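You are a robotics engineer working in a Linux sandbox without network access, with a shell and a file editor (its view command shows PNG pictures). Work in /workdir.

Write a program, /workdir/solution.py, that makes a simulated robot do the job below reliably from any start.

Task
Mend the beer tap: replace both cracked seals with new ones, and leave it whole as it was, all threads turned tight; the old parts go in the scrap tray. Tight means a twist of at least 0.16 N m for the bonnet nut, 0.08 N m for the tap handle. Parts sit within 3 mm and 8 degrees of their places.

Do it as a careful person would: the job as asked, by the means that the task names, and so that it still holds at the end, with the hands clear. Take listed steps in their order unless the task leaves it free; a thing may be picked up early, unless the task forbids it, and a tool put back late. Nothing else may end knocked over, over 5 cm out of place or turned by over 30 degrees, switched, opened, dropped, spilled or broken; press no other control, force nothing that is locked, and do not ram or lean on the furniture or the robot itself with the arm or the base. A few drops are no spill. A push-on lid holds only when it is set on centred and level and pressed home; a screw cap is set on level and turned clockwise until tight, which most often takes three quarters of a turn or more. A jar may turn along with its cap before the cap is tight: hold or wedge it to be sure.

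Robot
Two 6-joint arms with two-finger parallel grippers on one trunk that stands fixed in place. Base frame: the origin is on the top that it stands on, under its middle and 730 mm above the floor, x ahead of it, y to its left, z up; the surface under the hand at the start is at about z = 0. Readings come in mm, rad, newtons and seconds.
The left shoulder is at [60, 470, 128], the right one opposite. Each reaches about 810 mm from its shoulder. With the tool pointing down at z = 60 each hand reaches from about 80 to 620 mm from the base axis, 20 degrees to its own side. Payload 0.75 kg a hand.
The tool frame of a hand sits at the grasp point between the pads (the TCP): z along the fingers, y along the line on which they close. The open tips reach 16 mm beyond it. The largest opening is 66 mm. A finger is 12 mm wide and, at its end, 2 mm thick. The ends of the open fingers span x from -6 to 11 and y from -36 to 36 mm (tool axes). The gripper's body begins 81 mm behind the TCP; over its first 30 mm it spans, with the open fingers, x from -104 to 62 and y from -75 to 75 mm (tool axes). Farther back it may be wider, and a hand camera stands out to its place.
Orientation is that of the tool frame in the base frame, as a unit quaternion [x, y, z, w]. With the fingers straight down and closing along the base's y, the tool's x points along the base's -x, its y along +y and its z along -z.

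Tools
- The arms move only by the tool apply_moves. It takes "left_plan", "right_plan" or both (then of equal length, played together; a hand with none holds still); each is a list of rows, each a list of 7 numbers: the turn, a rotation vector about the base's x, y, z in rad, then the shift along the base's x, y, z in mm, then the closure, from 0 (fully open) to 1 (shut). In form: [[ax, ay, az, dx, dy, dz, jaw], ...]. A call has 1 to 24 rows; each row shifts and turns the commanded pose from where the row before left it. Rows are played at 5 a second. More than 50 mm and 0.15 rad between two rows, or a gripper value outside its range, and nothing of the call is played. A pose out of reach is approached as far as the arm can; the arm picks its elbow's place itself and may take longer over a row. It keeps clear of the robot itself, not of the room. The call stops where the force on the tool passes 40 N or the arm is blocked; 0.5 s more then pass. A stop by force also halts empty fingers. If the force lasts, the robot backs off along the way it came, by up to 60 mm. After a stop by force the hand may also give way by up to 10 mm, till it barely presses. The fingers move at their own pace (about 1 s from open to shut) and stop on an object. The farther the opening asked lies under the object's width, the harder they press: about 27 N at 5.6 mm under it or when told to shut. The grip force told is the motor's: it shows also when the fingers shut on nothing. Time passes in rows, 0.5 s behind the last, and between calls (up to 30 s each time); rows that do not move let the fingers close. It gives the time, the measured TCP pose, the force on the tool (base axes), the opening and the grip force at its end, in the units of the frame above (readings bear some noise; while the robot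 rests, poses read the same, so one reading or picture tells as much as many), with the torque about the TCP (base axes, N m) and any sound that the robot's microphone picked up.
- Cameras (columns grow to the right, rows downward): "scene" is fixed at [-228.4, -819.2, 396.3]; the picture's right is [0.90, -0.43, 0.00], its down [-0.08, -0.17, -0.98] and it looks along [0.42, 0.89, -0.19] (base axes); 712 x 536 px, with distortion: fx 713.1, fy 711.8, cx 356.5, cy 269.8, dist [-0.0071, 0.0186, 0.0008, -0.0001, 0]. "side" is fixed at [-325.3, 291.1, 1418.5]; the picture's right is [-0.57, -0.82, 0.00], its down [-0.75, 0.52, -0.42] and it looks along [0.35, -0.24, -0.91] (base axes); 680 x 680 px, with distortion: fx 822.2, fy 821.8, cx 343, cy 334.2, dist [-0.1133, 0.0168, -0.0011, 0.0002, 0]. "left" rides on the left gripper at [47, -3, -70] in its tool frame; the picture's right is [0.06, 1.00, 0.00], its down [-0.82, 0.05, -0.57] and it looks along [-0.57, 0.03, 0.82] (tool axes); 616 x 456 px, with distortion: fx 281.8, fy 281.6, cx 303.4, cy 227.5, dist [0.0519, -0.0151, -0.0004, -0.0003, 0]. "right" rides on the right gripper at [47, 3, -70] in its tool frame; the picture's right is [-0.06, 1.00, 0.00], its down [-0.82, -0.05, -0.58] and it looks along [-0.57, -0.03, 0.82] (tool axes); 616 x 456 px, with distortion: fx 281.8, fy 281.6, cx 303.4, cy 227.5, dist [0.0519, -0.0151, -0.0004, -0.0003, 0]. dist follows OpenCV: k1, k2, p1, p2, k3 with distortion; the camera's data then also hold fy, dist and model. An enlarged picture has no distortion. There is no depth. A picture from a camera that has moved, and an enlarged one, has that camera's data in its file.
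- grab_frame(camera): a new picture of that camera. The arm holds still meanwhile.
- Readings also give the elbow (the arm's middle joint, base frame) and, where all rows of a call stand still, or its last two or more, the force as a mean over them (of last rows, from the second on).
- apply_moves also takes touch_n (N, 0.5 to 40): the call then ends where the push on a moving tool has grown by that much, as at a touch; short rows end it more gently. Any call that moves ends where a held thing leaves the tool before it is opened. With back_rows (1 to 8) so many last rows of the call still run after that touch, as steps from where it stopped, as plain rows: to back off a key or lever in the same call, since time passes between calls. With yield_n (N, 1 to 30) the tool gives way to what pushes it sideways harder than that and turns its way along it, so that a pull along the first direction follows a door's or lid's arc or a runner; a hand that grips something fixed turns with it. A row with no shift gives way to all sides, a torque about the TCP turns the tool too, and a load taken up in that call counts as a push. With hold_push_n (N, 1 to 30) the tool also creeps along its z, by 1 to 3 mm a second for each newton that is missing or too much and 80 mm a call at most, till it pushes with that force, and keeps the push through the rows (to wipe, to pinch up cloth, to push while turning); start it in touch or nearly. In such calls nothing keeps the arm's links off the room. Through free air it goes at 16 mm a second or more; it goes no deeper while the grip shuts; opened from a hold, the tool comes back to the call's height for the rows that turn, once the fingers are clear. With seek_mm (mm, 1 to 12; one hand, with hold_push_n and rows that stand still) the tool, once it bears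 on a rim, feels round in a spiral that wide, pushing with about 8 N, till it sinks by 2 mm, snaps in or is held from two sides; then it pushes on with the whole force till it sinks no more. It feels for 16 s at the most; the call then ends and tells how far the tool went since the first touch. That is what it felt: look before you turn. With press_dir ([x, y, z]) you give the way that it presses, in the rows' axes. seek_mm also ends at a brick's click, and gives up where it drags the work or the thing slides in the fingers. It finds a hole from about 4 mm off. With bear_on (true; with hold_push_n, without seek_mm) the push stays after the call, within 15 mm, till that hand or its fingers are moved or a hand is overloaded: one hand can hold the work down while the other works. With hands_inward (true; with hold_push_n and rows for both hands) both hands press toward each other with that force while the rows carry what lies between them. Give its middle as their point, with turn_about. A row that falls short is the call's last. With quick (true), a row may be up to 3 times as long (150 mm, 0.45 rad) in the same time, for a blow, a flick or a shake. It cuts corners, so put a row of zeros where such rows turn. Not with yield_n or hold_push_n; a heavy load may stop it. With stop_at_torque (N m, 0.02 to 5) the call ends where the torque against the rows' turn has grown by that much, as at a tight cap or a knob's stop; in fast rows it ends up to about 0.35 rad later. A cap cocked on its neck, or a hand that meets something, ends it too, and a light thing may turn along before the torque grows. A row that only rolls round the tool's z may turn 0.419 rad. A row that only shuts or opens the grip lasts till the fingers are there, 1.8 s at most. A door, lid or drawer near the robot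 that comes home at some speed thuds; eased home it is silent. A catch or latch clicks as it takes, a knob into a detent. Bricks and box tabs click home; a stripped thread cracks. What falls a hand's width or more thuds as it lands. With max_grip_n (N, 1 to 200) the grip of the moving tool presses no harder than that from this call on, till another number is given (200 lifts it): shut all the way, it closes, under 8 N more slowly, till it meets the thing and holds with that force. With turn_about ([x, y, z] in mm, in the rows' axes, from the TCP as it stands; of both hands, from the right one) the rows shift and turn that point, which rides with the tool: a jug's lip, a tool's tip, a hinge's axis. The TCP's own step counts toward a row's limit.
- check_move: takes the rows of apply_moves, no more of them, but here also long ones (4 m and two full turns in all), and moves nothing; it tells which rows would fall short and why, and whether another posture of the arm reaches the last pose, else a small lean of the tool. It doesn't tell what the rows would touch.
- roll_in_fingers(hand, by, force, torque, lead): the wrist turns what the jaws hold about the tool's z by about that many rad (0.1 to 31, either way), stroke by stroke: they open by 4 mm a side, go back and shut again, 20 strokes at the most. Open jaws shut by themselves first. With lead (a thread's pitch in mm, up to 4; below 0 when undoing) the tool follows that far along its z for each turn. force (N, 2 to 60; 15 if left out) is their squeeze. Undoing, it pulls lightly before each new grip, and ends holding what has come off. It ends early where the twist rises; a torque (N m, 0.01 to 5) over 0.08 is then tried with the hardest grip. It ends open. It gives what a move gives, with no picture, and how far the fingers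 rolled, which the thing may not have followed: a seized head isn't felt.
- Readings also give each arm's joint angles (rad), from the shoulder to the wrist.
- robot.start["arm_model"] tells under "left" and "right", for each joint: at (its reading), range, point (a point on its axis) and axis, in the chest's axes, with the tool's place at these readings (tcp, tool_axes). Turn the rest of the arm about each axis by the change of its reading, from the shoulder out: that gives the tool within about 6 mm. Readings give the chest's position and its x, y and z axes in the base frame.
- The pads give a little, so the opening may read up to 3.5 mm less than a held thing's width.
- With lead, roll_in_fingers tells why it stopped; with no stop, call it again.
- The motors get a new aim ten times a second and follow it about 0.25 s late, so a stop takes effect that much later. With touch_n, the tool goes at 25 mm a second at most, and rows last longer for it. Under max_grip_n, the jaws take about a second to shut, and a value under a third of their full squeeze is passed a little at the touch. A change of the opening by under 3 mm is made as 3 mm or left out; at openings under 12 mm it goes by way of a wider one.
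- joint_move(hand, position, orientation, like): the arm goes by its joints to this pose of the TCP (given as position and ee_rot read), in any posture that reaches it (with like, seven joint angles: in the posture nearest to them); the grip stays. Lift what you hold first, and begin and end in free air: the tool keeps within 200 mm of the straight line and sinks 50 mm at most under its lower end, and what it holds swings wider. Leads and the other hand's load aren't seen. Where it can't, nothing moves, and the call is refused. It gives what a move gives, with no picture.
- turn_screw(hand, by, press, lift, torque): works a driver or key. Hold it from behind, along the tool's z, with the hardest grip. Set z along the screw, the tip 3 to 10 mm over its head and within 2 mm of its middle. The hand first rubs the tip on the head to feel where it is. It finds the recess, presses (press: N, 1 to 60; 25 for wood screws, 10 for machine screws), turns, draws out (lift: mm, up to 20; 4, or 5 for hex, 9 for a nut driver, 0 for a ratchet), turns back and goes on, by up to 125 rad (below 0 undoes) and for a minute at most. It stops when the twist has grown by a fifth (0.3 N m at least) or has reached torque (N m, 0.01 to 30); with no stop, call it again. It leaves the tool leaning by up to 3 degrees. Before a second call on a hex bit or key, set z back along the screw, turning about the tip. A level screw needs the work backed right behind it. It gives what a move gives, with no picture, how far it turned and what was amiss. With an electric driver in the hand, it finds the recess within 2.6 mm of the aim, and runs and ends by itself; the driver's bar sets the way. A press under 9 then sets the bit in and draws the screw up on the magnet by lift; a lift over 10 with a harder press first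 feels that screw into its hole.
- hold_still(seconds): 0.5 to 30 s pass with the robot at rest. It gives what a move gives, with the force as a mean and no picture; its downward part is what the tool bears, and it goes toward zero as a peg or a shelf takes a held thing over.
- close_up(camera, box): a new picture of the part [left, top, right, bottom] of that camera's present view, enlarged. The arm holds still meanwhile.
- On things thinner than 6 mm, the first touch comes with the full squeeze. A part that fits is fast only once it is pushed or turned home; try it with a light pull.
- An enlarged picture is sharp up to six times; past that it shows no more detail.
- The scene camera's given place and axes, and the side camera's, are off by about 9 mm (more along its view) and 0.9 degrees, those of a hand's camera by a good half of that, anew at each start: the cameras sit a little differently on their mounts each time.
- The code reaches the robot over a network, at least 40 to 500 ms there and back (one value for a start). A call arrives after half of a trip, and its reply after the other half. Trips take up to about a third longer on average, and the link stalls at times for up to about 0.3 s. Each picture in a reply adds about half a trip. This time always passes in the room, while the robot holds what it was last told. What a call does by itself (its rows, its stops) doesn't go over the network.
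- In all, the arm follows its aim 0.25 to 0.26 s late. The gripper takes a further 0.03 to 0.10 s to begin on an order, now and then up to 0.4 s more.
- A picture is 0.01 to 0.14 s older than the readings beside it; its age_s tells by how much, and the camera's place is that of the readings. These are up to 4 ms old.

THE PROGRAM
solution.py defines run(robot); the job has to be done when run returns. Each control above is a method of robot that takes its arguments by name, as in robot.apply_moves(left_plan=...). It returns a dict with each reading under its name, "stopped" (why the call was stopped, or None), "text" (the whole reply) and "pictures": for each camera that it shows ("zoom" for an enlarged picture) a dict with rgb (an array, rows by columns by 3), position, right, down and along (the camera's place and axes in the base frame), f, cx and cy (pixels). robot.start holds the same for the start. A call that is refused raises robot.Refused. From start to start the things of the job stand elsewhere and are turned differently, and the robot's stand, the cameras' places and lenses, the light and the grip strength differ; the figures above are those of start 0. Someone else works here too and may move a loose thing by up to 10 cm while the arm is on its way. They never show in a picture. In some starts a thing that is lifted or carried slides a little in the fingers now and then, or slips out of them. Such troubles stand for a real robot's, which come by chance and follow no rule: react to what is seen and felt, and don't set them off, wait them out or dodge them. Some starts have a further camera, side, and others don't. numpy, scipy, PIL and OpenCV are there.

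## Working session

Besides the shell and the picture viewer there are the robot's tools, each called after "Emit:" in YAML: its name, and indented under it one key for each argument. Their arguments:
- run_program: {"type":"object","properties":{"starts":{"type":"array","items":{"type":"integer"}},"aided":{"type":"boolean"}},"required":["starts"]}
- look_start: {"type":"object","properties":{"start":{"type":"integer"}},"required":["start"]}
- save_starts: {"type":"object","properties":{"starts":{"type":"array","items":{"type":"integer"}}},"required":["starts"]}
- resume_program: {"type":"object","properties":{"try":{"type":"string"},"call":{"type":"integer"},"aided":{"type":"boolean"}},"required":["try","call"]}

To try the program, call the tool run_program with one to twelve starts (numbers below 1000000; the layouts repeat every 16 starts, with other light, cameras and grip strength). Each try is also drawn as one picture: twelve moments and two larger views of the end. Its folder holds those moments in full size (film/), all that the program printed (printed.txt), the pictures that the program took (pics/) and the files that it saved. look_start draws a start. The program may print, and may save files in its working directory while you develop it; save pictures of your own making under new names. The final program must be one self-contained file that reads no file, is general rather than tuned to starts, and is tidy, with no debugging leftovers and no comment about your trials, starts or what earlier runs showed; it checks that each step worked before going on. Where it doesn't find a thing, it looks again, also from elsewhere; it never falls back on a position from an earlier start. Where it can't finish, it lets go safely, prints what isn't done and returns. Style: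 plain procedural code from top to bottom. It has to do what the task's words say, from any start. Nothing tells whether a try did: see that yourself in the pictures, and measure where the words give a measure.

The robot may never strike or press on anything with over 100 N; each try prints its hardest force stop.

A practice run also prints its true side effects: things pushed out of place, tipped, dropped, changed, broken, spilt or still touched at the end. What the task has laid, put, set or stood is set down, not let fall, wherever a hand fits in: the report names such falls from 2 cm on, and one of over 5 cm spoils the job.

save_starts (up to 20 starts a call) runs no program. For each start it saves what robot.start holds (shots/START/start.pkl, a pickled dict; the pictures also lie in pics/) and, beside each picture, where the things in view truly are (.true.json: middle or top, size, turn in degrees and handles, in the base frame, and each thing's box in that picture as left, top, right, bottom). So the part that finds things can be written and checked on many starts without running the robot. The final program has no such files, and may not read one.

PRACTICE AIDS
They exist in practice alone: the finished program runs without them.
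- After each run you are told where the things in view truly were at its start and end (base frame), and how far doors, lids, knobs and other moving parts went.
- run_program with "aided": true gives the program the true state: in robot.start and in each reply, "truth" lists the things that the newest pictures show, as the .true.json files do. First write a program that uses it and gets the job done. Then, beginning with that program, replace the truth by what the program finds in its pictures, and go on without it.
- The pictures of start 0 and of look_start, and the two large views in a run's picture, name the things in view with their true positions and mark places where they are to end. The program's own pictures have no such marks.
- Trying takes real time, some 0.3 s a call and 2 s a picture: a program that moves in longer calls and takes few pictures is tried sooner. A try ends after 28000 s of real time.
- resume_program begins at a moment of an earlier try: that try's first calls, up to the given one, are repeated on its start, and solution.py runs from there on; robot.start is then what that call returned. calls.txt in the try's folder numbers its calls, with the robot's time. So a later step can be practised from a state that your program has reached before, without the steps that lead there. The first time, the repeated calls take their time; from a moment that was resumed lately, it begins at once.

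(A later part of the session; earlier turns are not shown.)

```bash
cd /workdir; sed -n 1,330p src/g_job.py
```

```text
# ---------------------------------------------------------------- looking for things
SWEEPS = (0, -np.pi / 2, np.pi / 2)


def seat_of(job, part):
    return raised(job.tap.pose, part.seat)


def is_seated(job, part):
    return part in job.fitted and norm(middle_of(part) - carry(seat_of(job, part), part.bounds[0].mean(0))) < 3 and tilt_of(part.pose) < 0.12


def is_scrapped(job, part):
    return box_distance(job.tray.blocks[0], carry(inv(job.tray.pose), middle_of(part) * [1, 1, 0])) <= 0 and middle_of(part)[2] < 25


def look_at(job, hand, part):
    """Correct the hand's pose by the tap, then the part's. Tells whether the part is about where it is thought to be."""
    sight_tap(job, hand)
    if part not in job.fitted:
        return sight_loose(job, hand, part)
    return sight_on_neck(job, hand, part) if part is job.new[0] else sight_part(job, hand, part, play_of(0.06, 2))


def inspect(job, part):
    """Go and look at a part with a free hand. Tells whether it is there."""
    point = carry(part.pose, part.hold * Z)
    for hand in sorted(job.hands, key=lambda hand: norm(hand.shoulder - point)):
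        pose = None if hand.held else lookout(job, hand, point, [] if part in job.fitted else [job.tap] + job.fitted)
        if pose is not None:
            open_jaws(job, hand, WIDEST)
            travel(job, hand, pose)
            return look_at(job, hand, part)
    return False


def sweep(job, yaw):
    """Views of the whole table from high above it."""
    views = []
    for hand in job.hands:
        for x in (50, 140, 230, 320):
            travel(job, hand, tool_pose([x, hand.side * 170, 335], hand.side * yaw))
            if hand.mount is None:
                calibrate_camera(job, hand)
            views.append(take_view(job, hand))
    return views


def steady(job, views):
    """Correct the poses of views by the tap, where they show it."""
    for view in views:
        view.pose = frame(view.read[:3, 3] + view.hand.shift, view.hand.twist @ view.read[:3, :3]) @ view.hand.mount
        if not correct_by_tap(job, view, 1.5):
            correct_by_tap(job, view, 4)
    return views


def try_spots(job, part, views):
    """Inspect the places where views show something like a loose part. Tells whether it was found."""
    for spot in spots_of(job, views, part)[:4]:
        note("   spot", spot)  # DEV
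        part.pose = frame(spot * [1, 1, 0])
        if inspect(job, part):
            return True
    part.pose = NOWHERE
    return False


def find(job, part):
    """Look for a part where it was last, on the tap or off it, and then all over the table."""
    note("FIND", part.name)  # DEV
    last = middle_of(part)
    job.fitted = [other for other in job.fitted if other is not part]
    if is_placed(part):
        if norm(last[:2] - job.tap.pose[:2, 3]) < 25:
            job.fitted.append(part)
            part.pose = seat_of(job, part)
            if inspect(job, part):
                return
            job.fitted.remove(part)
        part.pose = frame([*last[:2], surface_at(job, last)])
        if inspect(job, part):
            return
    part.pose = NOWHERE
    for yaw in SWEEPS:
        views = steady(job, sweep(job, yaw))
        map_table(job, views)
        if try_spots(job, part, views):
            return
    raise Trouble(f"the {part.name} can't be found")


def find_tray_again(job, hand):
    """Look down on the tray; if it isn't there any more, look all over the table."""
    for yaw in (None, *SWEEPS):
        if yaw is not None:
            map_table(job, steady(job, sweep(job, yaw)))
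        pose = lookout(job, hand, job.tray.pose[:3, 3] + 90 * Z, []) if is_placed(job.tray) else None
        if pose is not None:
            travel(job, hand, pose)
            view = take_view(job, hand)
            seen = find_tray([view])
            note("   tray", seen is not None and seen[:3, 3] - job.tray.pose[:3, 3]); keep(view, "tray", job.tray, seen)  # DEV
            if seen is not None:
                job.tray.pose = seen
                return
    raise Trouble("the scrap tray can't be found")


def survey(job):
    """Find the tap, what stands around it, and both new seals."""
    for yaw in SWEEPS:
        views = sweep(job, yaw)
        if find_tap(job, views):
            break
    else:
        raise Trouble("the tap can't be found")
    for part in job.fitted:
        part.pose = seat_of(job, part)
    map_table(job, steady(job, views))
    for seal in job.new:
        if not try_spots(job, seal, views):
            find(job, seal)
    note("SURVEY", job.tap.pose[:3, 3], np.degrees(heading(job.tap.pose)), [s.pose[:2, 3].round() for s in job.new])  # DEV


# ---------------------------------------------------------------- taking and placing
def approach(job, hand, part, gap, plan):
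    """Bring the open fingers to a part, by sight. plan() gives the tool's pose in the part's frame, and its cost. Returns that pose."""
    open_jaws(job, hand, max(gap, 50))
    for _ in range(4):
        grip, cost = plan()
        if np.isinf(cost):
            raise Trouble(f"the {hand.name} hand can't get at the {part.name}")
        rise = max(outline_points(part)[:, 2].max() + 30 - (part.pose @ grip)[2, 3], 35)
        note("   grip", cost, np.degrees(np.r_[lean_and_yaw(hand, part.pose @ grip)]))  # DEV
        travel(job, hand, raised(part.pose @ grip, rise))
        before = part.pose
        if not look_at(job, hand, part):
            raise Trouble(f"the {part.name} isn't where it was")
        if norm(part.pose[:3, 3] - before[:3, 3]) < 6 and norm(part.pose[:3, 2] - before[:3, 2]) < 0.12:
            part.pose = frame(part.pose[:3, 3], rot(turn_between(before[:3, 2], part.pose[:3, 2])) @ before[:3, :3])
            break
    else:
        raise Trouble(f"the {part.name} can't be made out")
    open_jaws(job, hand, gap)
    steer(job, hand, [raised(part.pose @ grip, rise)], 15)
    settle(job, hand, raised(part.pose @ grip, 10), part.pad[2], 2)
    if part in job.fitted:
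        sight_tap(job, hand)
    sight_part(job, hand, part, play_of(0.02, 1.5))
    settle(job, hand, part.pose @ grip, part.pad[2])
    return grip


def take(job, hand, part, goals, leans):
    """Grip a part so that it can be brought to one of the goals."""
    note("TAKE", hand.name, part.name)  # DEV
    approach(job, hand, part, opening_for(part), lambda: best_grip(job, hand, part, goals, leans))
    (shut_jaws if part.squeeze else pinch)(job, hand, part)
    note("   gap", hand.gap)  # DEV
    if not part.width - 6.5 < hand.gap < part.width + 2:
        raise Trouble(f"the fingers missed the {part.name}")
    clasp(hand, part)


def hook_out(job, ring):
    """Draw a ring out of a place that is too narrow to grip it in."""
    hand = min(free_hands(job), key=lambda hand: best_hook(job, hand, ring)[1])
    note("HOOK", hand.name)  # DEV
    grip = approach(job, hand, ring, WIDEST, lambda: best_hook(job, hand, ring))
    start = ring.pose @ grip
    draw = frame(DRAW * unit((start[:3, 3] - middle_of(ring)) @ start[:3, 1] * start[:3, 1]))
    eased = frame(0.9 * draw[:3, 3]) @ start
    steer(job, hand, [draw @ start, draw @ start, eased, eased], 4)
    ring.pose = draw @ ring.pose
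    steer(job, hand, [raised(eased, 50)], 10)
    if not look_at(job, hand, ring):
        raise Trouble(f"the {ring.name} hasn't followed the finger")


def check_held(job, hand):
    """Make sure that the held part is still in the fingers. Tells whether it was seen there, not just felt."""
    part = hand.held
    if hand.gap > part.width - 7:
        if sight_held(job, hand):
            return True
        if part.squeeze or squeeze_felt(job, hand) > 0.8:
            return False
    hand.held = None
    raise Trouble(f"the {part.name} isn't in the fingers")


def lift(job, hand):
    """Lift the held part clear of where it sat."""
    part = hand.held
    steer(job, hand, [raised(true_pose(hand), rise_for(job, part, part.pose) + SLACK)], 10)
    job.fitted = [other for other in job.fitted if other is not part]
    check_held(job, hand)


def let_go(job, hand, part):
    open_jaws(job, hand, part.width + 12)
    here = true_pose(hand)
    steer(job, hand, [raised(here, max(outline_points(part)[:, 2].max() + 30 - here[2, 3], 25) + SLACK)], 15)


def bring_over(job, hand, goal):
    """Carry the held part over its goal, and look at it and at the tap. Tells whether both were seen."""
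    for _ in range(3):
        above = raised(goal, rise_for(job, hand.held, goal)) @ hand.grip
        travel(job, hand, above)
        settle(job, hand, above, within=2.5)
        grip, seen = hand.grip, check_held(job, hand)
        if np.isinf(pose_costs(job, hand, hand.held, [goal @ hand.grip], 20, hand.held.width + 12)[0]):
            raise Trouble(f"the {hand.held.name} sits badly in the fingers")
        if norm(rotvec(grip[:3, :3].T @ hand.grip[:3, :3])) < 0.08:
            return sight_tap(job, hand) and seen
    return False


def lower(job, hand, goal, height, force, slack):
    """Line the held part up at a height over its goal and lower it till it bears with force or, without one, is there.

    Where it catches more than slack above the goal, it is moved round in ever wider circles. Tells whether it got down.
    """
    part = hand.held
    settle(job, hand, raised(goal, height) @ hand.grip, carry(inv(hand.grip), part.bounds[0][0, 2] * Z)[2], 0.5 if height > 8 else 1.5)
    free, radius = hand.push, 0
    while radius < 10 and height > -18:
        above, load = part.pose[2, 3] - goal[2, 3], hand.push - free
        note("   down", height, part.pose[:3, 3] - goal[:3, 3], load)  # DEV
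        if above < slack and (load > (force or 4) or not force and above < 0.7):
            return True
        if load > 5:
            radius += 2
            circles = [goal @ on_table(radius * np.cos(a), radius * np.sin(a), 0.02 * radius * np.sin(1.5 * a), height) for a in np.arange(21) * 0.6]
            steer(job, hand, [T @ hand.grip for T in circles + [raised(goal, height)]])
        else:
            height -= 4 if above > 5 else 1.5
            steer(job, hand, [raised(goal, height) @ hand.grip], 4)
    return False


def line_up(job, hand, goal):
    if not bring_over(job, hand, goal):
        raise Trouble(f"the {hand.held.name} can't be lined up with the tap")


def insert(job, hand, goal, height, force):
    """Bring the held part down on the tap from a height over its goal."""
    if not lower(job, hand, goal, height, force, 4.5):
        raise Trouble(f"the {hand.held.name} doesn't go down into its place")


def set_down(job, hand, goals):
    """Stand the held part on the table or in the tray. A seal, or a part gripped very low, is let go just above it."""
    part = hand.held
    tips = carry(hand.grip, np.vstack([finger_points(opening_for(part), side) for side in (-1, 1)]))
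    drop = max(4 - tips[:, 2].min(), 3 * (part in job.old + job.new))
    goal = best_goal(job, hand, (raised(goal, drop) for goal in goals))
    note("SET DOWN", hand.name, hand.held.name, goal[:3, 3], drop)  # DEV
    bring_over(job, hand, goal)
    lower(job, hand, goal, 8, 0 if drop else 4, np.inf)
    part.pose = frame([*part.pose[:2, 3], goal[2, 3] - drop], goal[:3, :3])
    let_go(job, hand, part)
    if not look_at(job, hand, part):
        raise Trouble(f"the {part.name} isn't where it was put")


def put_aside(job, hand):
    set_down(job, hand, islice(free_spots(job, hand.held, [hand], job.tap.pose[:3, 3] + hand.side * 60 * Y), 60))


def free_hands(job):
    return [hand for hand in job.hands if not hand.held]


def best_hand(job, hands, part, goals, leans):
    """Which of these hands can best bring a part to one of its goals, and at what cost."""
    return min(((hand, best_grip(job, hand, part, goals, leans)[1] + 0.3 * hand.side) for hand in hands), key=lambda choice: choice[1])


def make_ready(job, hands, part, goals, leans):
    """See to it that one of these hands can bring a part to one of its goals. Returns that hand.

    If need be, the part is first hooked out of a narrow place, stood up, or moved to where both hands reach it.
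    """
    for attempt in range(5):
        hand, cost = best_hand(job, hands, part, goals, leans)
        note("   ready?", hand.name, cost)  # DEV
        if cost < 22 + 10 * attempt or part in job.fitted and cost < np.inf:
            return hand
        spots = list(islice(free_spots(job, part, hands[-1:] + free_hands(job), (job.tap.pose[:3, 3] + part.pose[:3, 3]) / 2), 8))
        ways = LEANS if tilt_of(part.pose) < 0.9 else STEEP
        helper, cost = best_hand(job, free_hands(job), part, spots[:1], ways)
        if cost > 22 + 10 * attempt and part in job.old + job.new and part not in job.fitted and tilt_of(part.pose) < 0.9:
            hook_out(job, part)
        else:
            take(job, helper, part, spots[:1], ways)
            lift(job, helper)
            set_down(job, helper, spots)
    raise Trouble(f"there is no way to get at the {part.name}")


def fetch(job, hands, part, goals, leans):
    """Pick a part up with the hand that can best bring it to one of its goals. Returns that hand."""
    hand = make_ready(job, hands, part, goals, leans)
    take(job, hand, part, goals, leans)
    lift(job, hand)
    return hand


# ---------------------------------------------------------------- threads
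STROKE, STROKE_RISE = 5.6, 1.2


def roll(job, hand, angle, step=0.4, **options):
    """Turn the tool about its own axis, clockwise from above if angle is positive."""
    n = int(abs(angle) / step) + 1
    return play(job, hand, [hand.aim @ frame(R=rot(angle * (i + 1) / n * Z)) for i in range(n)], **options)


def roll_to(job, hand, wrist, **options):
    return roll(job, hand, wrist - joints_for(hand, hand.aim)[5], **options)


def regrip(job, hand, part, wrist, height):
    """Let go of a part that stands about this high on its thread, roll the wrist back and grip it again."""
    open_jaws(job, hand, part.width + 10)
```

```bash
cd /workdir; sed -n 331,600p src/g_job.py
```

```text
    part.pose = raised(seat_of(job, part), np.clip(height, 0, part.thread))
    roll_to(job, hand, wrist)
    sunk = part.pose[2, 3] + part.hold - true_pose(hand)[2, 3]
    if abs(sunk) > 2:
        play(job, hand, [raised(hand.aim, 15), raised(hand.aim, 15), raised(hand.aim, 0.7 * sunk)])
    note("   regrip", sunk, part.pose[2, 3] + part.hold - true_pose(hand)[2, 3], true_pose(hand)[:2, 3] - part.pose[:2, 3])  # DEV
    shut_jaws(job, hand, part)
    clasp(hand, part)


def comes_off(job, hand):
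    """Pull at the held part. If its thread holds, the hand goes back."""
    aim, height = hand.aim, hand.read[2, 3]
    for pull in (13, 17, 21, 25):
        play(job, hand, [raised(aim, pull)] * 3)
        note("   pull", pull, hand.read[2, 3] - height, hand.push, hand.gap)  # DEV
        if hand.read[2, 3] - height > 7:
            return True
        if hand.push < -16:
            break
    play(job, hand, [aim] * 2)
    return False


def turn_tight(job, hand, part):
    """One clockwise stroke. Tells whether the part came to the end of its thread and has borne well over the twist asked."""
    if not roll_to(job, hand, STROKE / 2 - 0.2, step=0.3, stop_at_torque=part.tight):
        return False
    twists = []
    for _ in range(6):
        roll(job, hand, 0.06)
        twists.append(hand.moment)
    note("   twists", np.array(twists) * 100)  # DEV
    return np.median(twists[-3:]) > part.tight + 0.15


# ---------------------------------------------------------------- the steps
def unscrew(job, part):
    if part not in job.fitted:
        return
    hand, _ = best_hand(job, job.hands, part, [], UPRIGHT)
    take(job, hand, part, [], UPRIGHT)
    for stroke in range(12):
        if comes_off(job, hand):
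            break
        regrip(job, hand, part, STROKE / 2, stroke * STROKE_RISE)
        roll_to(job, hand, -STROKE / 2, **({"stop_at_torque": 0.45} if stroke else {}))
    else:
        raise Trouble(f"the {part.name} doesn't come off")
    roll_to(job, hand, joints_for(hand, hand.aim)[0])
    lift(job, hand)
    put_aside(job, hand)


def scrap(job, seal):
    hand = job.hands[1]
    if is_scrapped(job, seal):
        return
    find_tray_again(job, hand)
    fetch(job, [hand], seal, tray_spots(job)[:5], LEANS)
    set_down(job, hand, tray_spots(job))
    if not is_scrapped(job, seal):
        raise Trouble(f"the {seal.name} isn't in the tray")


def lay_ready(job, seal):
    """The left hand is to hold the lever, so the right one has to reach the seal that goes under it."""
    left, right = job.hands
    other, seat = job.new[1], [seat_of(job, seal)]
    costs = [best_grip(job, right, spare, seat, LEANS)[1] for spare in job.new]
    note("   right costs", costs)  # DEV
    if min(costs) > 22:
        costs = [100 + best_grip(job, left, spare, [], LEANS)[1] for spare in job.new]
    if costs[1] < costs[0]:
        seal.pose, other.pose = other.pose, seal.pose
    make_ready(job, [right], seal, seat, LEANS)


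def draw_lever(job, lever):
    left = job.hands[0]
    if lever in job.fitted:
        take(job, left, lever, [], LEANS)
        lift(job, left)
    park(job, left)


def leave_in_seat(job, hand, part):
    """Let go of a part on the tap and look at it."""
    part.pose = seat_of(job, part)
    job.fitted = [other for other in job.fitted if other is not part] + [part]
    let_go(job, hand, part)
    if not look_at(job, hand, part):
        raise Trouble(f"the {part.name} isn't on the tap")


def put_seal_on(job, seal, height):
    hand = fetch(job, free_hands(job), seal, [seat_of(job, seal)], LEANS)
    goal = best_goal(job, hand, [seat_of(job, seal)])
    line_up(job, hand, goal)
    insert(job, hand, goal, height, 0)
    leave_in_seat(job, hand, seal)


def centre_seal(job, hand, seal):
    """Close the fingers lightly round the neck's axis, crosswise to how they stand, so that a perched seal drops round the spigot."""
    poses = [seat_of(job, seal) @ grip_on(seal, spin, 0) for spin in SPINS]
    crosswise = np.array([abs(T[:3, 1] @ true_pose(hand)[:3, 1]) for T in poses])
    pose = poses[np.argmin(pose_costs(job, hand, seal, poses, 0) + 20 * crosswise)]
    note("CENTRE", np.degrees(lean_and_yaw(hand, pose)[1]))  # DEV
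    open_jaws(job, hand, opening_for(seal))
    travel(job, hand, raised(pose, 20))
    settle(job, hand, raised(pose, 10), seal.pad[2], 2)
    sight_tap(job, hand)
    settle(job, hand, pose, seal.pad[2], 0.8)
    open_jaws(job, hand, seal.width - 1)
    leave_in_seat(job, hand, seal)


def fit_lower_seal(job, seal):
    if seal not in job.fitted:
        put_seal_on(job, seal, 9)
    for _ in range(4):
        centre_seal(job, free_hands(job)[-1], seal)
        if is_seated(job, seal):
            return
    raise Trouble(f"the {seal.name} doesn't drop into its seat")


def fit_upper_seal(job, seal):
    if not is_seated(job, seal):
        put_seal_on(job, seal, 44)
    if not is_seated(job, seal):
        raise Trouble(f"the {seal.name} isn't in its seat")


def fit_lever(job, lever):
    goal, seal = seat_of(job, lever), job.new[0]
    if not is_seated(job, lever):
        hand = next((hand for hand in job.hands if hand.held is lever), None) or fetch(job, job.hands, lever, [goal], LEANS)
        line_up(job, hand, goal)
        if not sight_on_neck(job, hand, seal):
            find(job, seal)
            fit_lower_seal(job, seal)
            line_up(job, hand, goal)
        seal.pose = seat_of(job, seal)
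        insert(job, hand, goal, 31, 3)
        leave_in_seat(job, hand, lever)
    if not is_seated(job, lever):
        raise Trouble("the lever isn't in its seat")


def screw_on(job, part):
    goal = raised(seat_of(job, part), part.thread)
    if part in job.fitted:
        hand, _ = best_hand(job, job.hands, part, [], UPRIGHT)
        take(job, hand, part, [], UPRIGHT)
        regrip(job, hand, part, -STROKE / 2, part.thread)
    else:
        hand = fetch(job, job.hands, part, [goal], UPRIGHT)
        goal = goal @ frame(R=rot((joints_for(hand, as_read(hand, goal @ hand.grip))[5] + STROKE / 2) * Z))
        line_up(job, hand, goal)
        insert(job, hand, goal, 34 if part is job.nut else 11, 5)
    for stroke in range(10):
        if turn_tight(job, hand, part):
            break
        if stroke == 0 and comes_off(job, hand):
            raise Trouble(f"the {part.name} doesn't catch its thread")
        regrip(job, hand, part, -STROKE / 2, part.thread - (stroke + 1) * STROKE_RISE)
    else:
        raise Trouble(f"the {part.name} doesn't get tight")
    leave_in_seat(job, hand, part)
    if not is_seated(job, part):
        raise Trouble(f"the {part.name} isn't in its seat")


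# ---------------------------------------------------------------- the job
def begin(robot):
    job = SimpleNamespace(robot=robot, hands=[make_hand(robot, "left", 1), make_hand(robot, "right", -1)], robot_body=make_robot(),
                          tap=make_tap(NOWHERE), leaflet=make_leaflet(), tray=make_tray(), block=make_block(),
                          handle=make_handle(), nut=make_nut(), lever=make_lever())
    job.old = [make_seal("lower cracked seal", DARK, NECK_TOP, 5.5, 12), make_seal("upper cracked seal", DARK, NECK_TOP + 20, 5, 12)]
    job.new = [make_seal("lower new seal", RED, NECK_TOP, 4.5, None), make_seal("upper new seal", RED, NECK_TOP + 20, 4.5, None)]
    job.fitted = [job.handle, job.nut, job.lever] + job.old
    job.parts = job.fitted + job.new
    take_readings(job, robot.start)
    for hand in job.hands:
        swing_to(job, hand, tool_pose([200, hand.side * 380, 340], 0))
        hand.parked = True
    return job


def steps_of(job):
    return [("unscrew the tap handle", unscrew, job.handle),
            ("unscrew the bonnet nut", unscrew, job.nut),
            ("scrap the upper cracked seal", scrap, job.old[1]),
            ("lay a new seal ready", lay_ready, job.new[0]),
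            ("draw the lever out", draw_lever, job.lever),
            ("scrap the lower cracked seal", scrap, job.old[0]),
            ("fit the lower new seal", fit_lower_seal, job.new[0]),
            ("put the lever back", fit_lever, job.lever),
            ("fit the upper new seal", fit_upper_seal, job.new[1]),
            ("screw the bonnet nut tight", screw_on, job.nut),
            ("screw the tap handle tight", screw_on, job.handle)]


def recover(job, part):
    """After a mishap, get the hands clear, and find out where the part in work is."""
    for hand in job.hands:
        if not hand.held and not hand.parked:
            open_jaws(job, hand, max(hand.gap, part.width + 12))
            steer(job, hand, [raised(true_pose(hand), np.clip(300 - hand.read[2, 3], 0, 50))], 15)
        elif hand.held is part:
            lift(job, hand)
            if part is not job.lever:
                put_aside(job, hand)
            return
    find(job, part)


def persist(job, step, part):
    """Do a step, and after a mishap do it again."""
    for attempt in range(6):
        try:
            if attempt:
                recover(job, part)
            return step(job, part)
        except Trouble as trouble:
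            note("TROUBLE", trouble)  # DEV
            print(f"Mishap: {trouble}.")
            last = trouble
    raise last


def give_up(job):
    """Put down what the hands hold, as gently as can be, and take them away."""
    for hand in job.hands:
        try:
            if hand.held:
                lift(job, hand)
                put_aside(job, hand)
        except Trouble as trouble:
            print(f"Mishap: {trouble}.")
        open_jaws(job, hand, WIDEST)


def run(robot):
    job = begin(robot)
    to_do = steps_of(job)
    try:
        survey(job)
        while to_do:
            persist(job, *to_do[0][1:])
            to_do.pop(0)
        for hand in job.hands:
            park(job, hand)
        print("The tap is mended.")
    except Trouble as trouble:
        print(f"Stopped: {trouble}. Not done: {', '.join(name for name, _, _ in to_do) or 'take the hands away'}.")
        give_up(job)
```

```bash
cd /workdir; cat src/e_see.py
```

```text
# ---------------------------------------------------------------- seeing
TABLE_COLOUR = np.array([165, 135, 95])


def cover(view, points, margin, hidden=1):
    """Mark the part of a view that these points span as hidden, or as not hidden."""
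    hull = cv2.convexHull(pixels(view, points).astype(np.int32))
    cv2.fillConvexPoly(view.hidden, hull, hidden)
    cv2.polylines(view.hidden, [hull], True, hidden, int(2 * margin * view.f / 100) + 1)


def cover_fingers(view, hand):
    for side in (-1, 1):
        cover(view, carry(true_pose(hand), finger_points(hand.gap, side)), 0.5)


def table_colour(rgb):
    """The commonest warm hue in the part of a hand's picture that its fingers leave free."""
    colours = cv2.GaussianBlur(rgb, (0, 0), 2)[:len(rgb) // 3:3, ::3].reshape(-1, 3) + 1.0
    hues = np.log(colours[:, :2] / colours[:, 2:])
    hue = np.median(hues[(hues[:, 0] > 0.25) & (hues[:, 0] < 1.1) & (colours[:, 0] > 50)], 0)
    return np.median(colours[norm(hues - hue) < 0.15], 0)


def take_view(job, hand, points=None, margin=12):
    """A picture from a hand's camera, enlarged around some points. Its channels are brightness, warmth and redness."""
    middle, half = hand.size / 2, hand.size / 2
    if points is not None:
        uv = pixels(SimpleNamespace(pose=true_pose(hand) @ hand.mount, f=hand.f, centre=hand.centre), points)
        low, high = np.clip(uv.min(0) - margin, 0, hand.size), np.clip(uv.max(0) + margin, 0, hand.size)
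        half = half * np.clip(np.max((high - low) / hand.size), 0.2, 1)
        middle = np.clip((low + high) / 2, half, hand.size - half)
    pic = job.robot.close_up(camera=hand.name, box=[int(v) for v in (*(middle - half), *(middle + half))])["pictures"]["zoom"]
    return as_view(hand, pic)


def as_view(hand, pic):
    u, _, vt = np.linalg.svd(np.column_stack([pic["right"], pic["down"], pic["along"]]))
    given = frame(pic["position"], u @ vt)
    if hand.mount is None:
        hand.mount = hand.given_mount = inv(hand.read) @ given
        hand.gains = TABLE_COLOUR / table_colour(pic["rgb"])
    hand.read = given @ inv(hand.given_mount)
    r, g, b = cv2.split(cv2.GaussianBlur((pic["rgb"] * hand.gains).astype(np.float32), (0, 0), 0.8))
    view = SimpleNamespace(pose=true_pose(hand) @ hand.mount, f=pic["f"], centre=np.array([pic["cx"], pic["cy"]]),
                           channels=cv2.merge([(r + g + b) / 280, 2 * (r - b) / (r + b + 30), 2 * (r - g) / (r + g + 30)]),
                           hidden=np.zeros(r.shape, np.uint8), hand=hand, read=hand.read)
    cover_fingers(view, hand)
    if hand.held:
        hand.held.pose = true_pose(hand) @ inv(hand.grip)
    view.rgb = np.clip(pic["rgb"] * hand.gains, 0, 255).astype(np.uint8)  # DEV
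    return view


def calibrate_camera(job, hand):
    """Find how the camera truly sits on its hand, from the open fingers in its picture."""
    view, tool = take_view(job, hand), true_pose(hand)
    view.hidden[:] = 0
    edges = finger_edges(hand.gap)
    T, share, _ = fit_edges(view, slide_edges(view, tool, edges, 11), edges, tool, [0.008] * 3 + [5] * 3, hand.mount[:3, 3],
                            (25, 16, 10, 6, 4, 2, 1.5, 1.5))
    if share > 0.6:
        hand.mount = inv(T) @ view.pose
    return share


def is_placed(thing):
    return thing.pose is not NOWHERE


def outline_points(thing):
    return carry(thing.pose, np.vstack([corners(box) for box in thing.bounds]))


def shaded(view, things):
    """The same view with these things hidden."""
    view = SimpleNamespace(**{**vars(view), "hidden": view.hidden.copy()})
    for thing in filter(is_placed, things):
        for box in thing.bounds:
            cover(view, carry(thing.pose, corners(box)), 1.5)
    return view


def assembly(pose, parts):
    """The tap as one thing with these parts in their seats."""
    tap = make_tap(pose)
    return make("tap", pose, tap.lathes + [(part.lathes[0][0], frame(part.seat * Z)) for part in parts], tap.blocks, tap.lines)


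def fit_thing(view, thing, others, spread, pivot, slide, squash=1.0):
    """Fit a thing, squashed along its y, to a view from where it is thought to be. Returns its pose, and the share and number of edges found."""
    view.call = thing, [Thing(**vars(o)) for o in others], spread, pivot, slide, squash  # DEV
    moved, shape = Thing(**vars(thing)), np.where(np.arange(10) == 1, squash, 1)
    edges = seen_edges(view, moved, others) * shape
    if len(edges) < 15:
        return thing.pose, 0.0, 0
    start = slide_edges(view, thing.pose, edges, slide)
    moved.pose = fit_edges(view, start, edges, thing.pose, spread, pivot, (20, 12, 8, 5)[slide < 10:])[0]
    return fit_edges(view, moved.pose, seen_edges(view, moved, others) * shape, thing.pose, spread, pivot, (5, 3, 2, 1.5))


def correct_by_tap(job, view, loose=1.0):
    """Learn from the tap in a view where that camera, and so its hand, truly is. Tells whether the tap was seen."""
    tcp = (inv(job.tap.pose) @ view.pose @ inv(view.hand.mount))[:3, 3]
    T, share, count = fit_thing(view, assembly(job.tap.pose, job.fitted), [part for part in job.parts if part not in job.fitted],
                                loose * np.array([0.015] * 3 + [3] * 3), tcp, 8 * loose)
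    keep(view, "tap %.2f %d" % (share, count), assembly(job.tap.pose, job.fitted), T, [p.name for p in job.fitted])  # DEV
    note("   tap", view.hand.name, round(share, 2), count, carry(job.tap.pose @ inv(T), carry(job.tap.pose, tcp)) - carry(job.tap.pose, tcp), np.degrees(rotvec(job.tap.pose[:3, :3] @ T[:3, :3].T)))  # DEV
    if share < (0.6 if count > 130 else 0.7) or count < 60:
        return False
    adopt(view, job.tap.pose @ inv(T) @ view.pose)
    return True


def sight_tap(job, hand):
    """Correct a hand's pose by the tap, if its camera has enough of the tap before it."""
    tap = assembly(job.tap.pose, job.fitted)
    blind = SimpleNamespace(pose=true_pose(hand) @ hand.mount, f=hand.f, centre=hand.centre, hidden=np.zeros(hand.size[::-1], np.uint8))
    cover_fingers(blind, hand)
    points = carry(tap.pose, seen_edges(blind, tap)[:, :3])
    points = points[in_view(blind, pixels(blind, points))]
    if len(points) < 100:
        return False
    view = take_view(job, hand, points)
    return correct_by_tap(job, view) or correct_by_tap(job, view, 3)


def fit_part(job, view, part, start, spread, squash=1.0):
    """Fit a part that lies within about spread of the pose start. Returns its pose and the share of its edges that were found."""
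    others = [job.tap] + [other for other in job.parts if other is not part]
    T, share, count = fit_thing(view, Thing(**{**vars(part), "pose": start}), others, spread, part.hold * Z, 2.5 * max(spread), squash)
    return T, share * (count >= 20)


def play_of(tilt, shift):
    return [tilt, tilt, 0.001, shift, shift, shift]


def sight_part(job, hand, part, spread):
    """Take a close look at a part where it is thought to be, and correct its pose. Tells whether it is there."""
    view = take_view(job, hand, outline_points(part), 8 + 6 * max(spread))
    T, share = fit_part(job, view, part, part.pose, spread)
    keep(view, "%s %.2f" % (part.name, share), part, T)  # DEV
    note("   part", part.name, round(share, 2), T[:3, 3] - part.pose[:3, 3], np.degrees(turn_between(part.pose[:3, 2], T[:3, 2])))  # DEV
    if share > 0.35:
        part.pose = T
    return share > 0.35


def sight_on_neck(job, hand, seal):
    """Tell whether a seal is on the neck, and correct its pose: it lies flat round the spigot there, or is perched with one side on it."""
    seat = raised(job.tap.pose, seal.seat)
    view = take_view(job, hand, carry(seat, corners(seal.bounds[0])), 24)
    starts = [seat] + [seat @ on_table(0, 0, yaw) @ frame([1.5, 0, 2.6], rot(0.23 * Y)) for yaw in np.arange(8) * np.pi / 4]
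    fits = [fit_part(job, view, seal, start, play_of(0.02, 1)) for start in starts]
    seal.pose, share = max(fits, key=lambda fit: fit[1] + 0.3 * tilt_of(fit[0]))
    fit_part(job, view, seal, seal.pose, play_of(0.01, 0.2)); keep(view, "neck %.2f" % share, seal, seal.pose)  # DEV
    note("   on neck", np.array([f[1] for f in fits]) * 100, seal.pose[:3, 3] - seat[:3, 3], np.degrees(tilt_of(seal.pose)))  # DEV
    return share > 0.35


def clasp(hand, part):
    """Note that the hand now holds this part. The pads have drawn it into the plane between them."""
    P = inv(true_pose(hand)) @ part.pose
    R = rot(turn_between(P[:3, 2], P[:3, 2] * [1, 0, 1])) @ P[:3, :3]
    hand.held, hand.grip = part, inv(frame(carry(P, part.hold * Z) * [1, 0, 1], R) @ frame(-part.hold * Z))


def likely_holds(view, part, pose):
    """The poses, slid and swivelled in the xz plane of this one, at which a part's edges best match a view."""
    shifts = np.array(list(product(range(-9, 10), [0], range(-12, 13))))
    hold, found = frame(part.hold * Z), []
    for swivel in np.arange(-12, 13) * 0.05:
        T = pose @ hold @ frame(R=rot(swivel * Y)) @ inv(hold)
        edges = carry_edges(T, seen_edges(view, Thing(**{**vars(part), "pose": T})))
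        uv = pixels(view, edges[:, :3] + (shifts @ T[:3, :3].T)[:, None])
        scores = edge_scores(view, uv, place_edges(view, edges)[1], edges[:, 9], view.f / 250) - 0.003 * norm(shifts)
        found.append((scores.max(), T @ frame(shifts[scores.argmax()])))
    return [T for _, T in sorted(found, key=lambda match: -match[0])[:6]]


def fit_held(job, view, part, pose):
    squashes = (1,) if part.squeeze else (0.88, 0.84, 0.92, 0.96, 1)
    fits = [fit_part(job, view, part, pose, [0.015, 0.1, 0.001, 3, 0.6, 3], squash) for squash in squashes]
    if max(share for _, share in fits) < 0.8:
        fits += [fit_part(job, view, part, start, [0.015, 0.04, 0.001, 1.2, 0.6, 1.2], squash)
                 for start in likely_holds(view, part, pose) for squash in squashes]
    T, share = max(fits, key=lambda fit: fit[1])  # DEV
    fit_part(job, view, part, T, play_of(0.01, 0.2), squashes[int(np.argmax([f[1] for f in fits])) % len(squashes)]); keep(view, "held %.2f" % share, part, T); view.n = len(fits)  # DEV
    return max(fits, key=lambda fit: fit[1])


def sight_held(job, hand):
    """Correct how the held part sits in the fingers, which let it slide and swivel only along their faces. Tells whether it was seen."""
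    part = hand.held
    view = take_view(job, hand, outline_points(part), 30)
    if part is job.lever:
        cover(view, carry(true_pose(hand), corners(np.array([[-8, -3.3, -22], [6, 3.3, 0]]))), 0, 0)
    spin = frame(R=rot(np.arctan2(-hand.grip[0, 1], hand.grip[1, 1]) * Z))
    T, share = fit_held(job, view, part, part.pose @ spin)
    if share > 0.55:
        part.pose = T @ inv(spin)
        hand.grip = inv(part.pose) @ true_pose(hand)
    note("   in hand", round(share, 2), view.n, inv(hand.grip)[:3, 3], np.degrees(turn_between(-Z, inv(hand.grip)[:3, 2])))  # DEV
    return share > 0.55


def surface_at(job, point):
    """The height of what a loose part would rest on here: the table, the tap's plate, the block or the tray's floor."""
    heights = [top for thing, top in ((job.tap, 6.2), (job.block, 15), (job.tray, 4))
               if box_distance(thing.blocks[0], carry(inv(thing.pose), [*point[:2], 0.1]) * [1, 1, 0]) <= 0 and is_placed(thing)]
    return max(heights, default=0)


def middle_of(part):
    return carry(part.pose, part.bounds[0].mean(0))


def lowest_point(part, pose):
    """The point of a turned part that lies lowest; of a level one, the middle of its underside."""
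    axis = pose[:3, 2]
    downhill = unit(axis * axis[2] - Z) * (abs(axis[2]) < 0.99)
    return min((pose[:3, 3] + z * axis + r * downhill for r, z, _, _ in part.lathes[0][0]), key=lambda point: point[2])


def rest(job, hand, part):
    """Put a loose part, just seen, on what bears it. What it seemed to be above or below is an error of the hand's readings."""
    axis = part.pose[:3, 2]
    if abs(axis[2]) > 0.99:
        part.pose = frame(part.pose[:3, 3], rot(turn_between(axis, Z * np.sign(axis[2]))) @ part.pose[:3, :3])
    lowest = lowest_point(part, part.pose)
    rise = np.clip(min(surface_at(job, lowest) - lowest[2], -lowest[2], key=abs), -8, 8)
    part.pose, hand.shift = raised(part.pose, rise), hand.shift + rise * Z


def resting_poses(job, part, view, uv):
    """The ways in which a part may lie with its middle at a pixel of a view."""
    for tilt in part.tilts:
        for yaw in np.radians(np.arange(0, 360, 30)) if 0 < tilt < np.pi else [0]:
            T = frame(R=rot(yaw * Z) @ rot(tilt * Y)) @ frame(-part.bounds[0].mean(0))
            lowest = lowest_point(part, T)
            height = surface_at(job, on_plane(view, uv, -lowest[2]) + lowest) - lowest[2]
            yield frame(on_plane(view, uv, height)) @ T


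def sight_loose(job, hand, part):
    """Find a loose part near where it is thought to be, however it lies. Tells whether it is there."""
    view = take_view(job, hand, middle_of(part) + 1.4 * (outline_points(part) - middle_of(part)), 50)
    T, share = fit_part(job, view, part, part.pose, play_of(0.1, 4))
    shares = [share]  # DEV
    if share < 0.8:
        spots = [spot for spot in spots_of(job, [view], part) if norm(spot - middle_of(part)) < 60]
        starts = resting_poses(job, part, view, pixels(view, min(spots, key=lambda spot: norm(spot - middle_of(part))))) if spots else []
        fits = [fit_part(job, view, part, start, play_of(0.2, 4)) for start in starts]
        shares += [f[1] for f in fits]  # DEV
        T, share = max([(T, share)] + fits, key=lambda fit: fit[1] - 0.03 * tilt_of(fit[0]))
    fit_part(job, view, part, T, play_of(0.01, 0.2)); keep(view, "loose %.2f" % share, part, T)  # DEV
    note("   loose", part.name, round(share, 2), T[:3, 3], round(np.degrees(tilt_of(T))), "".join(str(min(int(10 * s), 9)) for s in shares))  # DEV
    if share < 0.5:
        return False
    part.pose = T
    rest(job, hand, part)
    return True


# ---------------------------------------------------------------- the table from above
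CELL = 2.5
TABLE = np.stack(np.meshgrid(np.arange(-120, 560, CELL), np.arange(-480, 480, CELL), [0], indexing="ij"), -1)[:, :, 0]


def from_above(view, height):
    """A view's channels on a level plane, their change along x and y, and where that plane is seen."""
    points = TABLE + height * Z
    uv = pixels(view, points)
    seen = in_view(view, uv, 1) & (carry(inv(view.pose), points)[..., 2] > 30)
    flat = cv2.GaussianBlur(sample(view.channels, uv), (0, 0), 0.8)
    return flat, 4 * np.array(np.gradient(flat, axis=(0, 1))), cv2.erode(seen.astype(np.uint8), np.ones((5, 5))) > 0


def find_outline(views, edges, yaws):
    """The place and turn on the table at which a level outline of straight edges fits the views best, and how well."""
    maps = [from_above(view, edges[0, 2]) for view in views]
    slope = sum(change * seen[..., None] for _, change, seen in maps) / np.maximum(sum(seen for _, _, seen in maps), 1)[..., None]
    size = int(norm(edges[:, :2]).max() / CELL) + 2
    best = (frame(), -1.0)
    for yaw in yaws:
        turned, score = carry_edges(on_table(0, 0, yaw), edges), 0
        for out in np.unique(turned[:, 6:], axis=0):
            kernel = np.zeros((2 * size + 1,) * 2, np.float32)
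            cells = np.round(turned[np.all(turned[:, 6:] == out, 1), :2] / CELL).astype(int) + size
            np.add.at(kernel, tuple(cells.T), 1 / len(edges))
            evidence = np.clip(response(out[0] * slope[0] + out[1] * slope[1], out[3]) / 0.25, -0.3, 1)
            score = score + cv2.filter2D(evidence.astype(np.float32), -1, kernel, borderType=cv2.BORDER_CONSTANT)
        if score.max() > best[1]:
            best = on_table(*TABLE.reshape(-1, 3)[score.argmax(), :2], yaw), score.max()
    return best


def find_tap(job, views):
    """Find the tap in views that were taken before anything was known, and correct their poses by it. Tells whether it was found."""
    sightings = []
    for view in views:
        plate, score = find_outline([view], rectangle(-60, 60, 60, 6, GREY, CELL), np.radians(np.arange(0, 90, 5)))
        if score > 0.35:
            fits = [fit_thing(view, assembly(plate @ on_table(0, 0, yaw) @ frame(-25 * X), job.fitted), [], [0.06] * 3 + [15] * 3, 25 * X, 10)
                    for yaw in np.arange(4) * np.pi / 2]
            T, share, count = max(fits, key=lambda fit: fit[1] * fit[2])
            view.q = share, count, score, [round(f[1], 2) for f in fits]  # DEV
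            if share > 0.75 and count > 100 and tilt_of(T) < 0.15:
                sightings.append((count, view, inv(T) @ view.pose))
    if not sightings:
        return False
    best = max(sightings, key=lambda sighting: sighting[0])
    sightings = [s for s in sightings if abs(heading(s[1].pose @ inv(s[2]) @ best[2] @ inv(best[1].pose))) < 0.3]
    marks = [[0, 0, 0], [40, 0, 0], [0, 40, 0]]
    seen = np.vstack([carry(camera @ inv(view.hand.mount), marks) for _, view, camera in sightings]) @ [1, 1j, 0]
    read = np.vstack([carry(view.read, marks) for _, view, _ in sightings]) @ [1, 1j, 0]
    yaw = np.angle(np.vdot(seen - seen.mean(), read - read.mean()))
    place = read.mean() - np.exp(1j * yaw) * seen.mean()
    job.tap = make_tap(on_table(place.real, place.imag, yaw))
    for _, view, camera in sorted(sightings, key=lambda sighting: sighting[0]):
        adopt(view, job.tap.pose @ camera)
    return True


def adopt(view, camera):
    """Take this as the true pose of the view's camera, and learn from it how its hand's readings err."""
    tool = camera @ inv(view.hand.mount)
    view.pose, view.hand.shift, view.hand.twist = camera, tool[:3, 3] - view.read[:3, 3], tool[:3, :3] @ view.read[:3, :3].T


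def find_tray(views):
    pose, score = find_outline(views, rectangle(-65, 65, 50, 24, RED, CELL), np.radians(np.arange(0, 180, 5)))
    return pose if score > 0.45 else None


def on_plane(view, uv, height):
    ray = view.pose[:3, :3] @ [*((uv - view.centre) / view.f), 1]
    return view.pose[:3, 3] + ray * (height - view.pose[2, 3]) / min(ray[2], -0.05)


def spots_of(job, views, part):
    """Places on the table where something of a part's colour shows that is no other known thing, the largest first."""
    known = [other for other in job.parts if other is not part and other.looks == part.looks]
    known += [job.leaflet] + [job.tap, job.block, job.tray, job.robot_body] * (part.looks == SHINY) + [job.robot_body] * (part.looks == DARK)
    spots = []
    for view in views:
        brightness, warmth, redness = cv2.split(view.channels)
        like = {RED: (redness > 0.55) & (redness > 0.7 * warmth), DARK: (brightness < 0.45) & (warmth < 0.15),
                SHINY: (brightness > 0.3) & (warmth < 0.3)}[part.looks] & (shaded(view, known).hidden == 0)
        _, _, stats, centres = cv2.connectedComponentsWithStats(cv2.morphologyEx(like.astype(np.uint8), cv2.MORPH_CLOSE, np.ones((5, 5))))
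        for area, uv in zip(stats[1:, cv2.CC_STAT_AREA], centres[1:]):
            point = on_plane(view, uv, 8)
            area = area * (carry(inv(view.pose), point)[2] / view.f) ** 2
            if 40 < area < 3000 and np.all((point > TABLE[0, 0])[:2] & (point < TABLE[-1, -1])[:2]):
                spots.append((area, point))
    places = []
    for _, point in sorted(spots, key=lambda spot: -spot[0]):
        if all(norm(point - place) > 23 for place in places):
            places.append(point)
    return places


def bare_table(views):
    """For each cell of the table, how far around it bare table has been seen."""
    bare = np.zeros(TABLE.shape[:2], bool)
    for view in views:
        flat, change, seen = from_above(view, 0)
        bare |= seen & (np.abs(flat[..., 1] - 0.5) < 0.25) & (flat[..., 0] > 0.45) & (norm(norm(change).T).T < 0.22)
    return CELL * cv2.distanceTransform(bare.astype(np.uint8), cv2.DIST_L2, 5)


def map_table(job, views):
    """Place the leaflet, the tray and the block, and note where the table is bare."""
    clear = [shaded(view, [job.tap] + job.parts) for view in views]
    edge, score = find_outline(clear, line((0, -210, 2), (0, 210, 2), -X, GREY, 168), np.radians(np.arange(-45, 46, 1.5)))
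    job.dbg = [score]  # DEV
    if score > 0.3:
        job.leaflet.pose = edge @ frame(R=rot(0.63 * Y))
    tray = find_tray([shaded(view, [job.leaflet]) for view in views])
    if tray is not None:
        job.tray.pose = tray
    clear = [shaded(view, [job.leaflet, job.tray, job.robot_body]) for view in clear]
    block, score = find_outline(clear, rectangle(-60, 60, 32.5, 15, ANY, CELL), np.radians(np.arange(0, 180, 5)))
    job.dbg += [score]  # DEV
    if score > 0.3:
        job.block.pose = block
    job.bare = bare_table(clear)
```

```bash
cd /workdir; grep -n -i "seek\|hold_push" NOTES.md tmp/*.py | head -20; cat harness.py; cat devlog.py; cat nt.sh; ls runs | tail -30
```

```text
import sys,pickle,traceback,json,os
import dev,devlog,tap
from devlog import note
def run(robot,first=0,last=99,resume=None,extra=None):
    robot=dev.Rec(robot); robot.base=0; devlog.ROBOT[0]=robot; devlog.ON[0]=True
    tap.print=lambda *a: None
    try:
        if resume:
            job,robot.base=pickle.load(open(f'/workdir/runs/{resume}/job{first}.pkl','rb')); job.robot=robot; refresh(job)
        else: job=tap.begin(robot)
        steps=[('survey',None,None)]+tap.steps_of(job)
        for i,(name,step,part) in list(enumerate(steps))[first:last]:
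            note('==',i,name); tap.persist(job,step,part) if step else tap.survey(job); truth(robot)
            job.robot=None; pickle.dump((job,devlog.ncalls()),open(f'job{i+1}.pkl','wb')); job.robot=robot
        if extra: extra(job)
        elif last>len(steps):
            for h in job.hands: tap.park(job,h)
        print('done',devlog.ncalls())
    except Exception as e:
        note(traceback.format_exc()); print(devlog.ncalls(),[l for l in devlog.LINES if ' == ' in l[:9]][-1:],repr(e), '' if isinstance(e,tap.Trouble) else traceback.format_exc()[-600:])
    finally:
        print(' | '.join(l.replace('TROUBLE the','') for l in devlog.LINES if 'TROUBLE' in l[:14])[:400])
        robot.save(); devlog.flush()
def truth(robot):
    for n,k,r in robot.log[::-1]:
        if r.get('truth') and n=='close_up':
            note('   TRUTH',str([(t['name'][-6:],*map(int,t['centre']),int(t['yaw']),t.get('tilt')) for t in r['truth'] if 'centre' in t and any(x in t['name'] for x in('handle','lever','nut','seal'))]).replace(', ',',').replace("'",'')); return

def refresh(job):
    class R:
        start={'pictures':{h:{'f':1,'cx':1,'cy':1,'rgb':tap.np.zeros((1,1,3))} for h in('left','right')}}
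    tr,sw=tap.take_readings,tap.swing_to; tap.take_readings=tap.swing_to=lambda *a:None
    new=tap.begin(R); tap.take_readings,tap.swing_to=tr,sw
    things=lambda j:[j.tap,j.tray,j.block,j.leaflet,j.robot_body]+j.parts
    for a,b in zip(things(job),things(new)):
        vars(a).update({**vars(b),'pose':tap.NOWHERE if a.pose[2,3]<-1000 else a.pose})
    for k,v in vars(new).items(): vars(job).setdefault(k,v)
    for a,b in zip(job.hands,new.hands):
        for k,v in vars(b).items(): vars(a).setdefault(k,v)
import numpy as np, cv2, pickle
LINES=[]; IMS=[]; ROBOT=[None]; ON=[False]
def fmt(x):
    if isinstance(x,np.ndarray): return '['+' '.join(('%.1f'%v) for v in x.ravel())+']'
    if isinstance(x,float): return '%.2f'%x
    return str(x)
def ncalls(): return ROBOT[0].base+len(ROBOT[0].log)-1 if ROBOT[0] else 0
def note(*a): LINES.append('%d '%ncalls()+' '.join(map(fmt,a)))
def keep(v,label,thing=None,T=None,extra=None):
    if not ON[0]: return
    pickle.dump(dict(rgb=cv2.imencode('.png',v.rgb)[1],hidden=cv2.imencode('.png',v.hidden)[1],f=v.f,centre=v.centre,pose=v.pose,label=label,name=thing.name,prior=thing.pose,T=T,extra=extra,call=getattr(v,'call',None)),open('view_%04d_%d.pkl'%(ncalls(),len(IMS)),'wb'))
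    im=v.rgb.copy(); im[v.hidden>0]=im[v.hidden>0]//2+np.array([0,0,40],np.uint8)
    for uv,found in getattr(v,'debug',[])[-1:]:
        for p,f in zip(uv,found): cv2.circle(im,tuple((p*16).astype(int)),24,(0,255,0) if f else (255,0,255),-1,cv2.LINE_AA,4)
    cv2.putText(im,'%d %s'%(ncalls(),label),(5,445),0,.9,(255,255,0),2)
    cv2.imwrite('fit_%04d_%d.jpg'%(ncalls(),len(IMS)),im[...,::-1]); IMS.append(label)
def flush(): open('notes.txt','w').write('\n'.join(LINES)+'\n')
def audit(job,hand):
    if not ON[0] or not hand.held: return
    tr=ROBOT[0].log[-1][2].get('truth'); part=hand.held
    if not tr or abs(part.pose[:2,3]-job.tap.pose[:2,3]).max()>10: return
    key={'lever':'tap lever'}.get(part.name,part.name.replace('upper ','').replace('lower ',''))
    import tap
    mid=tap.middle_of(part); C=[np.array(t['centre']) for t in tr if t['name']==key and 'centre' in t]
    if not C: return
    c=min(C,key=lambda c:np.linalg.norm(c-mid)); t0=np.round(job.tap.pose[:3,3]/25)*25
    e=(mid-job.tap.pose[:3,3])-(c-t0)
    note('   ERR',part.name,e,'tool',tap.true_pose(hand)[:3,:3].T@e)
#!/bin/bash
# nt.sh RUN a b
awk -v a=${2:-0} -v b=${3:-9999} '$1+0>=a && $1+0<=b && $1 ~ /^[0-9]+$/' runs/$1/notes.txt | grep -v "${4:-travel}" | tr -s ' ' | cut -c1-230
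044_start3
044_start6
044_start9
045_start10
046_start10
047_start0
047_start1
047_start10
047_start3
047_start6
047_start9
048_start6
049_start6
050_start3
051_start0
051_start1
051_start10
051_start3
051_start6
051_start9
052_start3
053_start3
054_start1
054_start10
054_start2
054_start3
054_start4
054_start5
054_start8
054_start9
```

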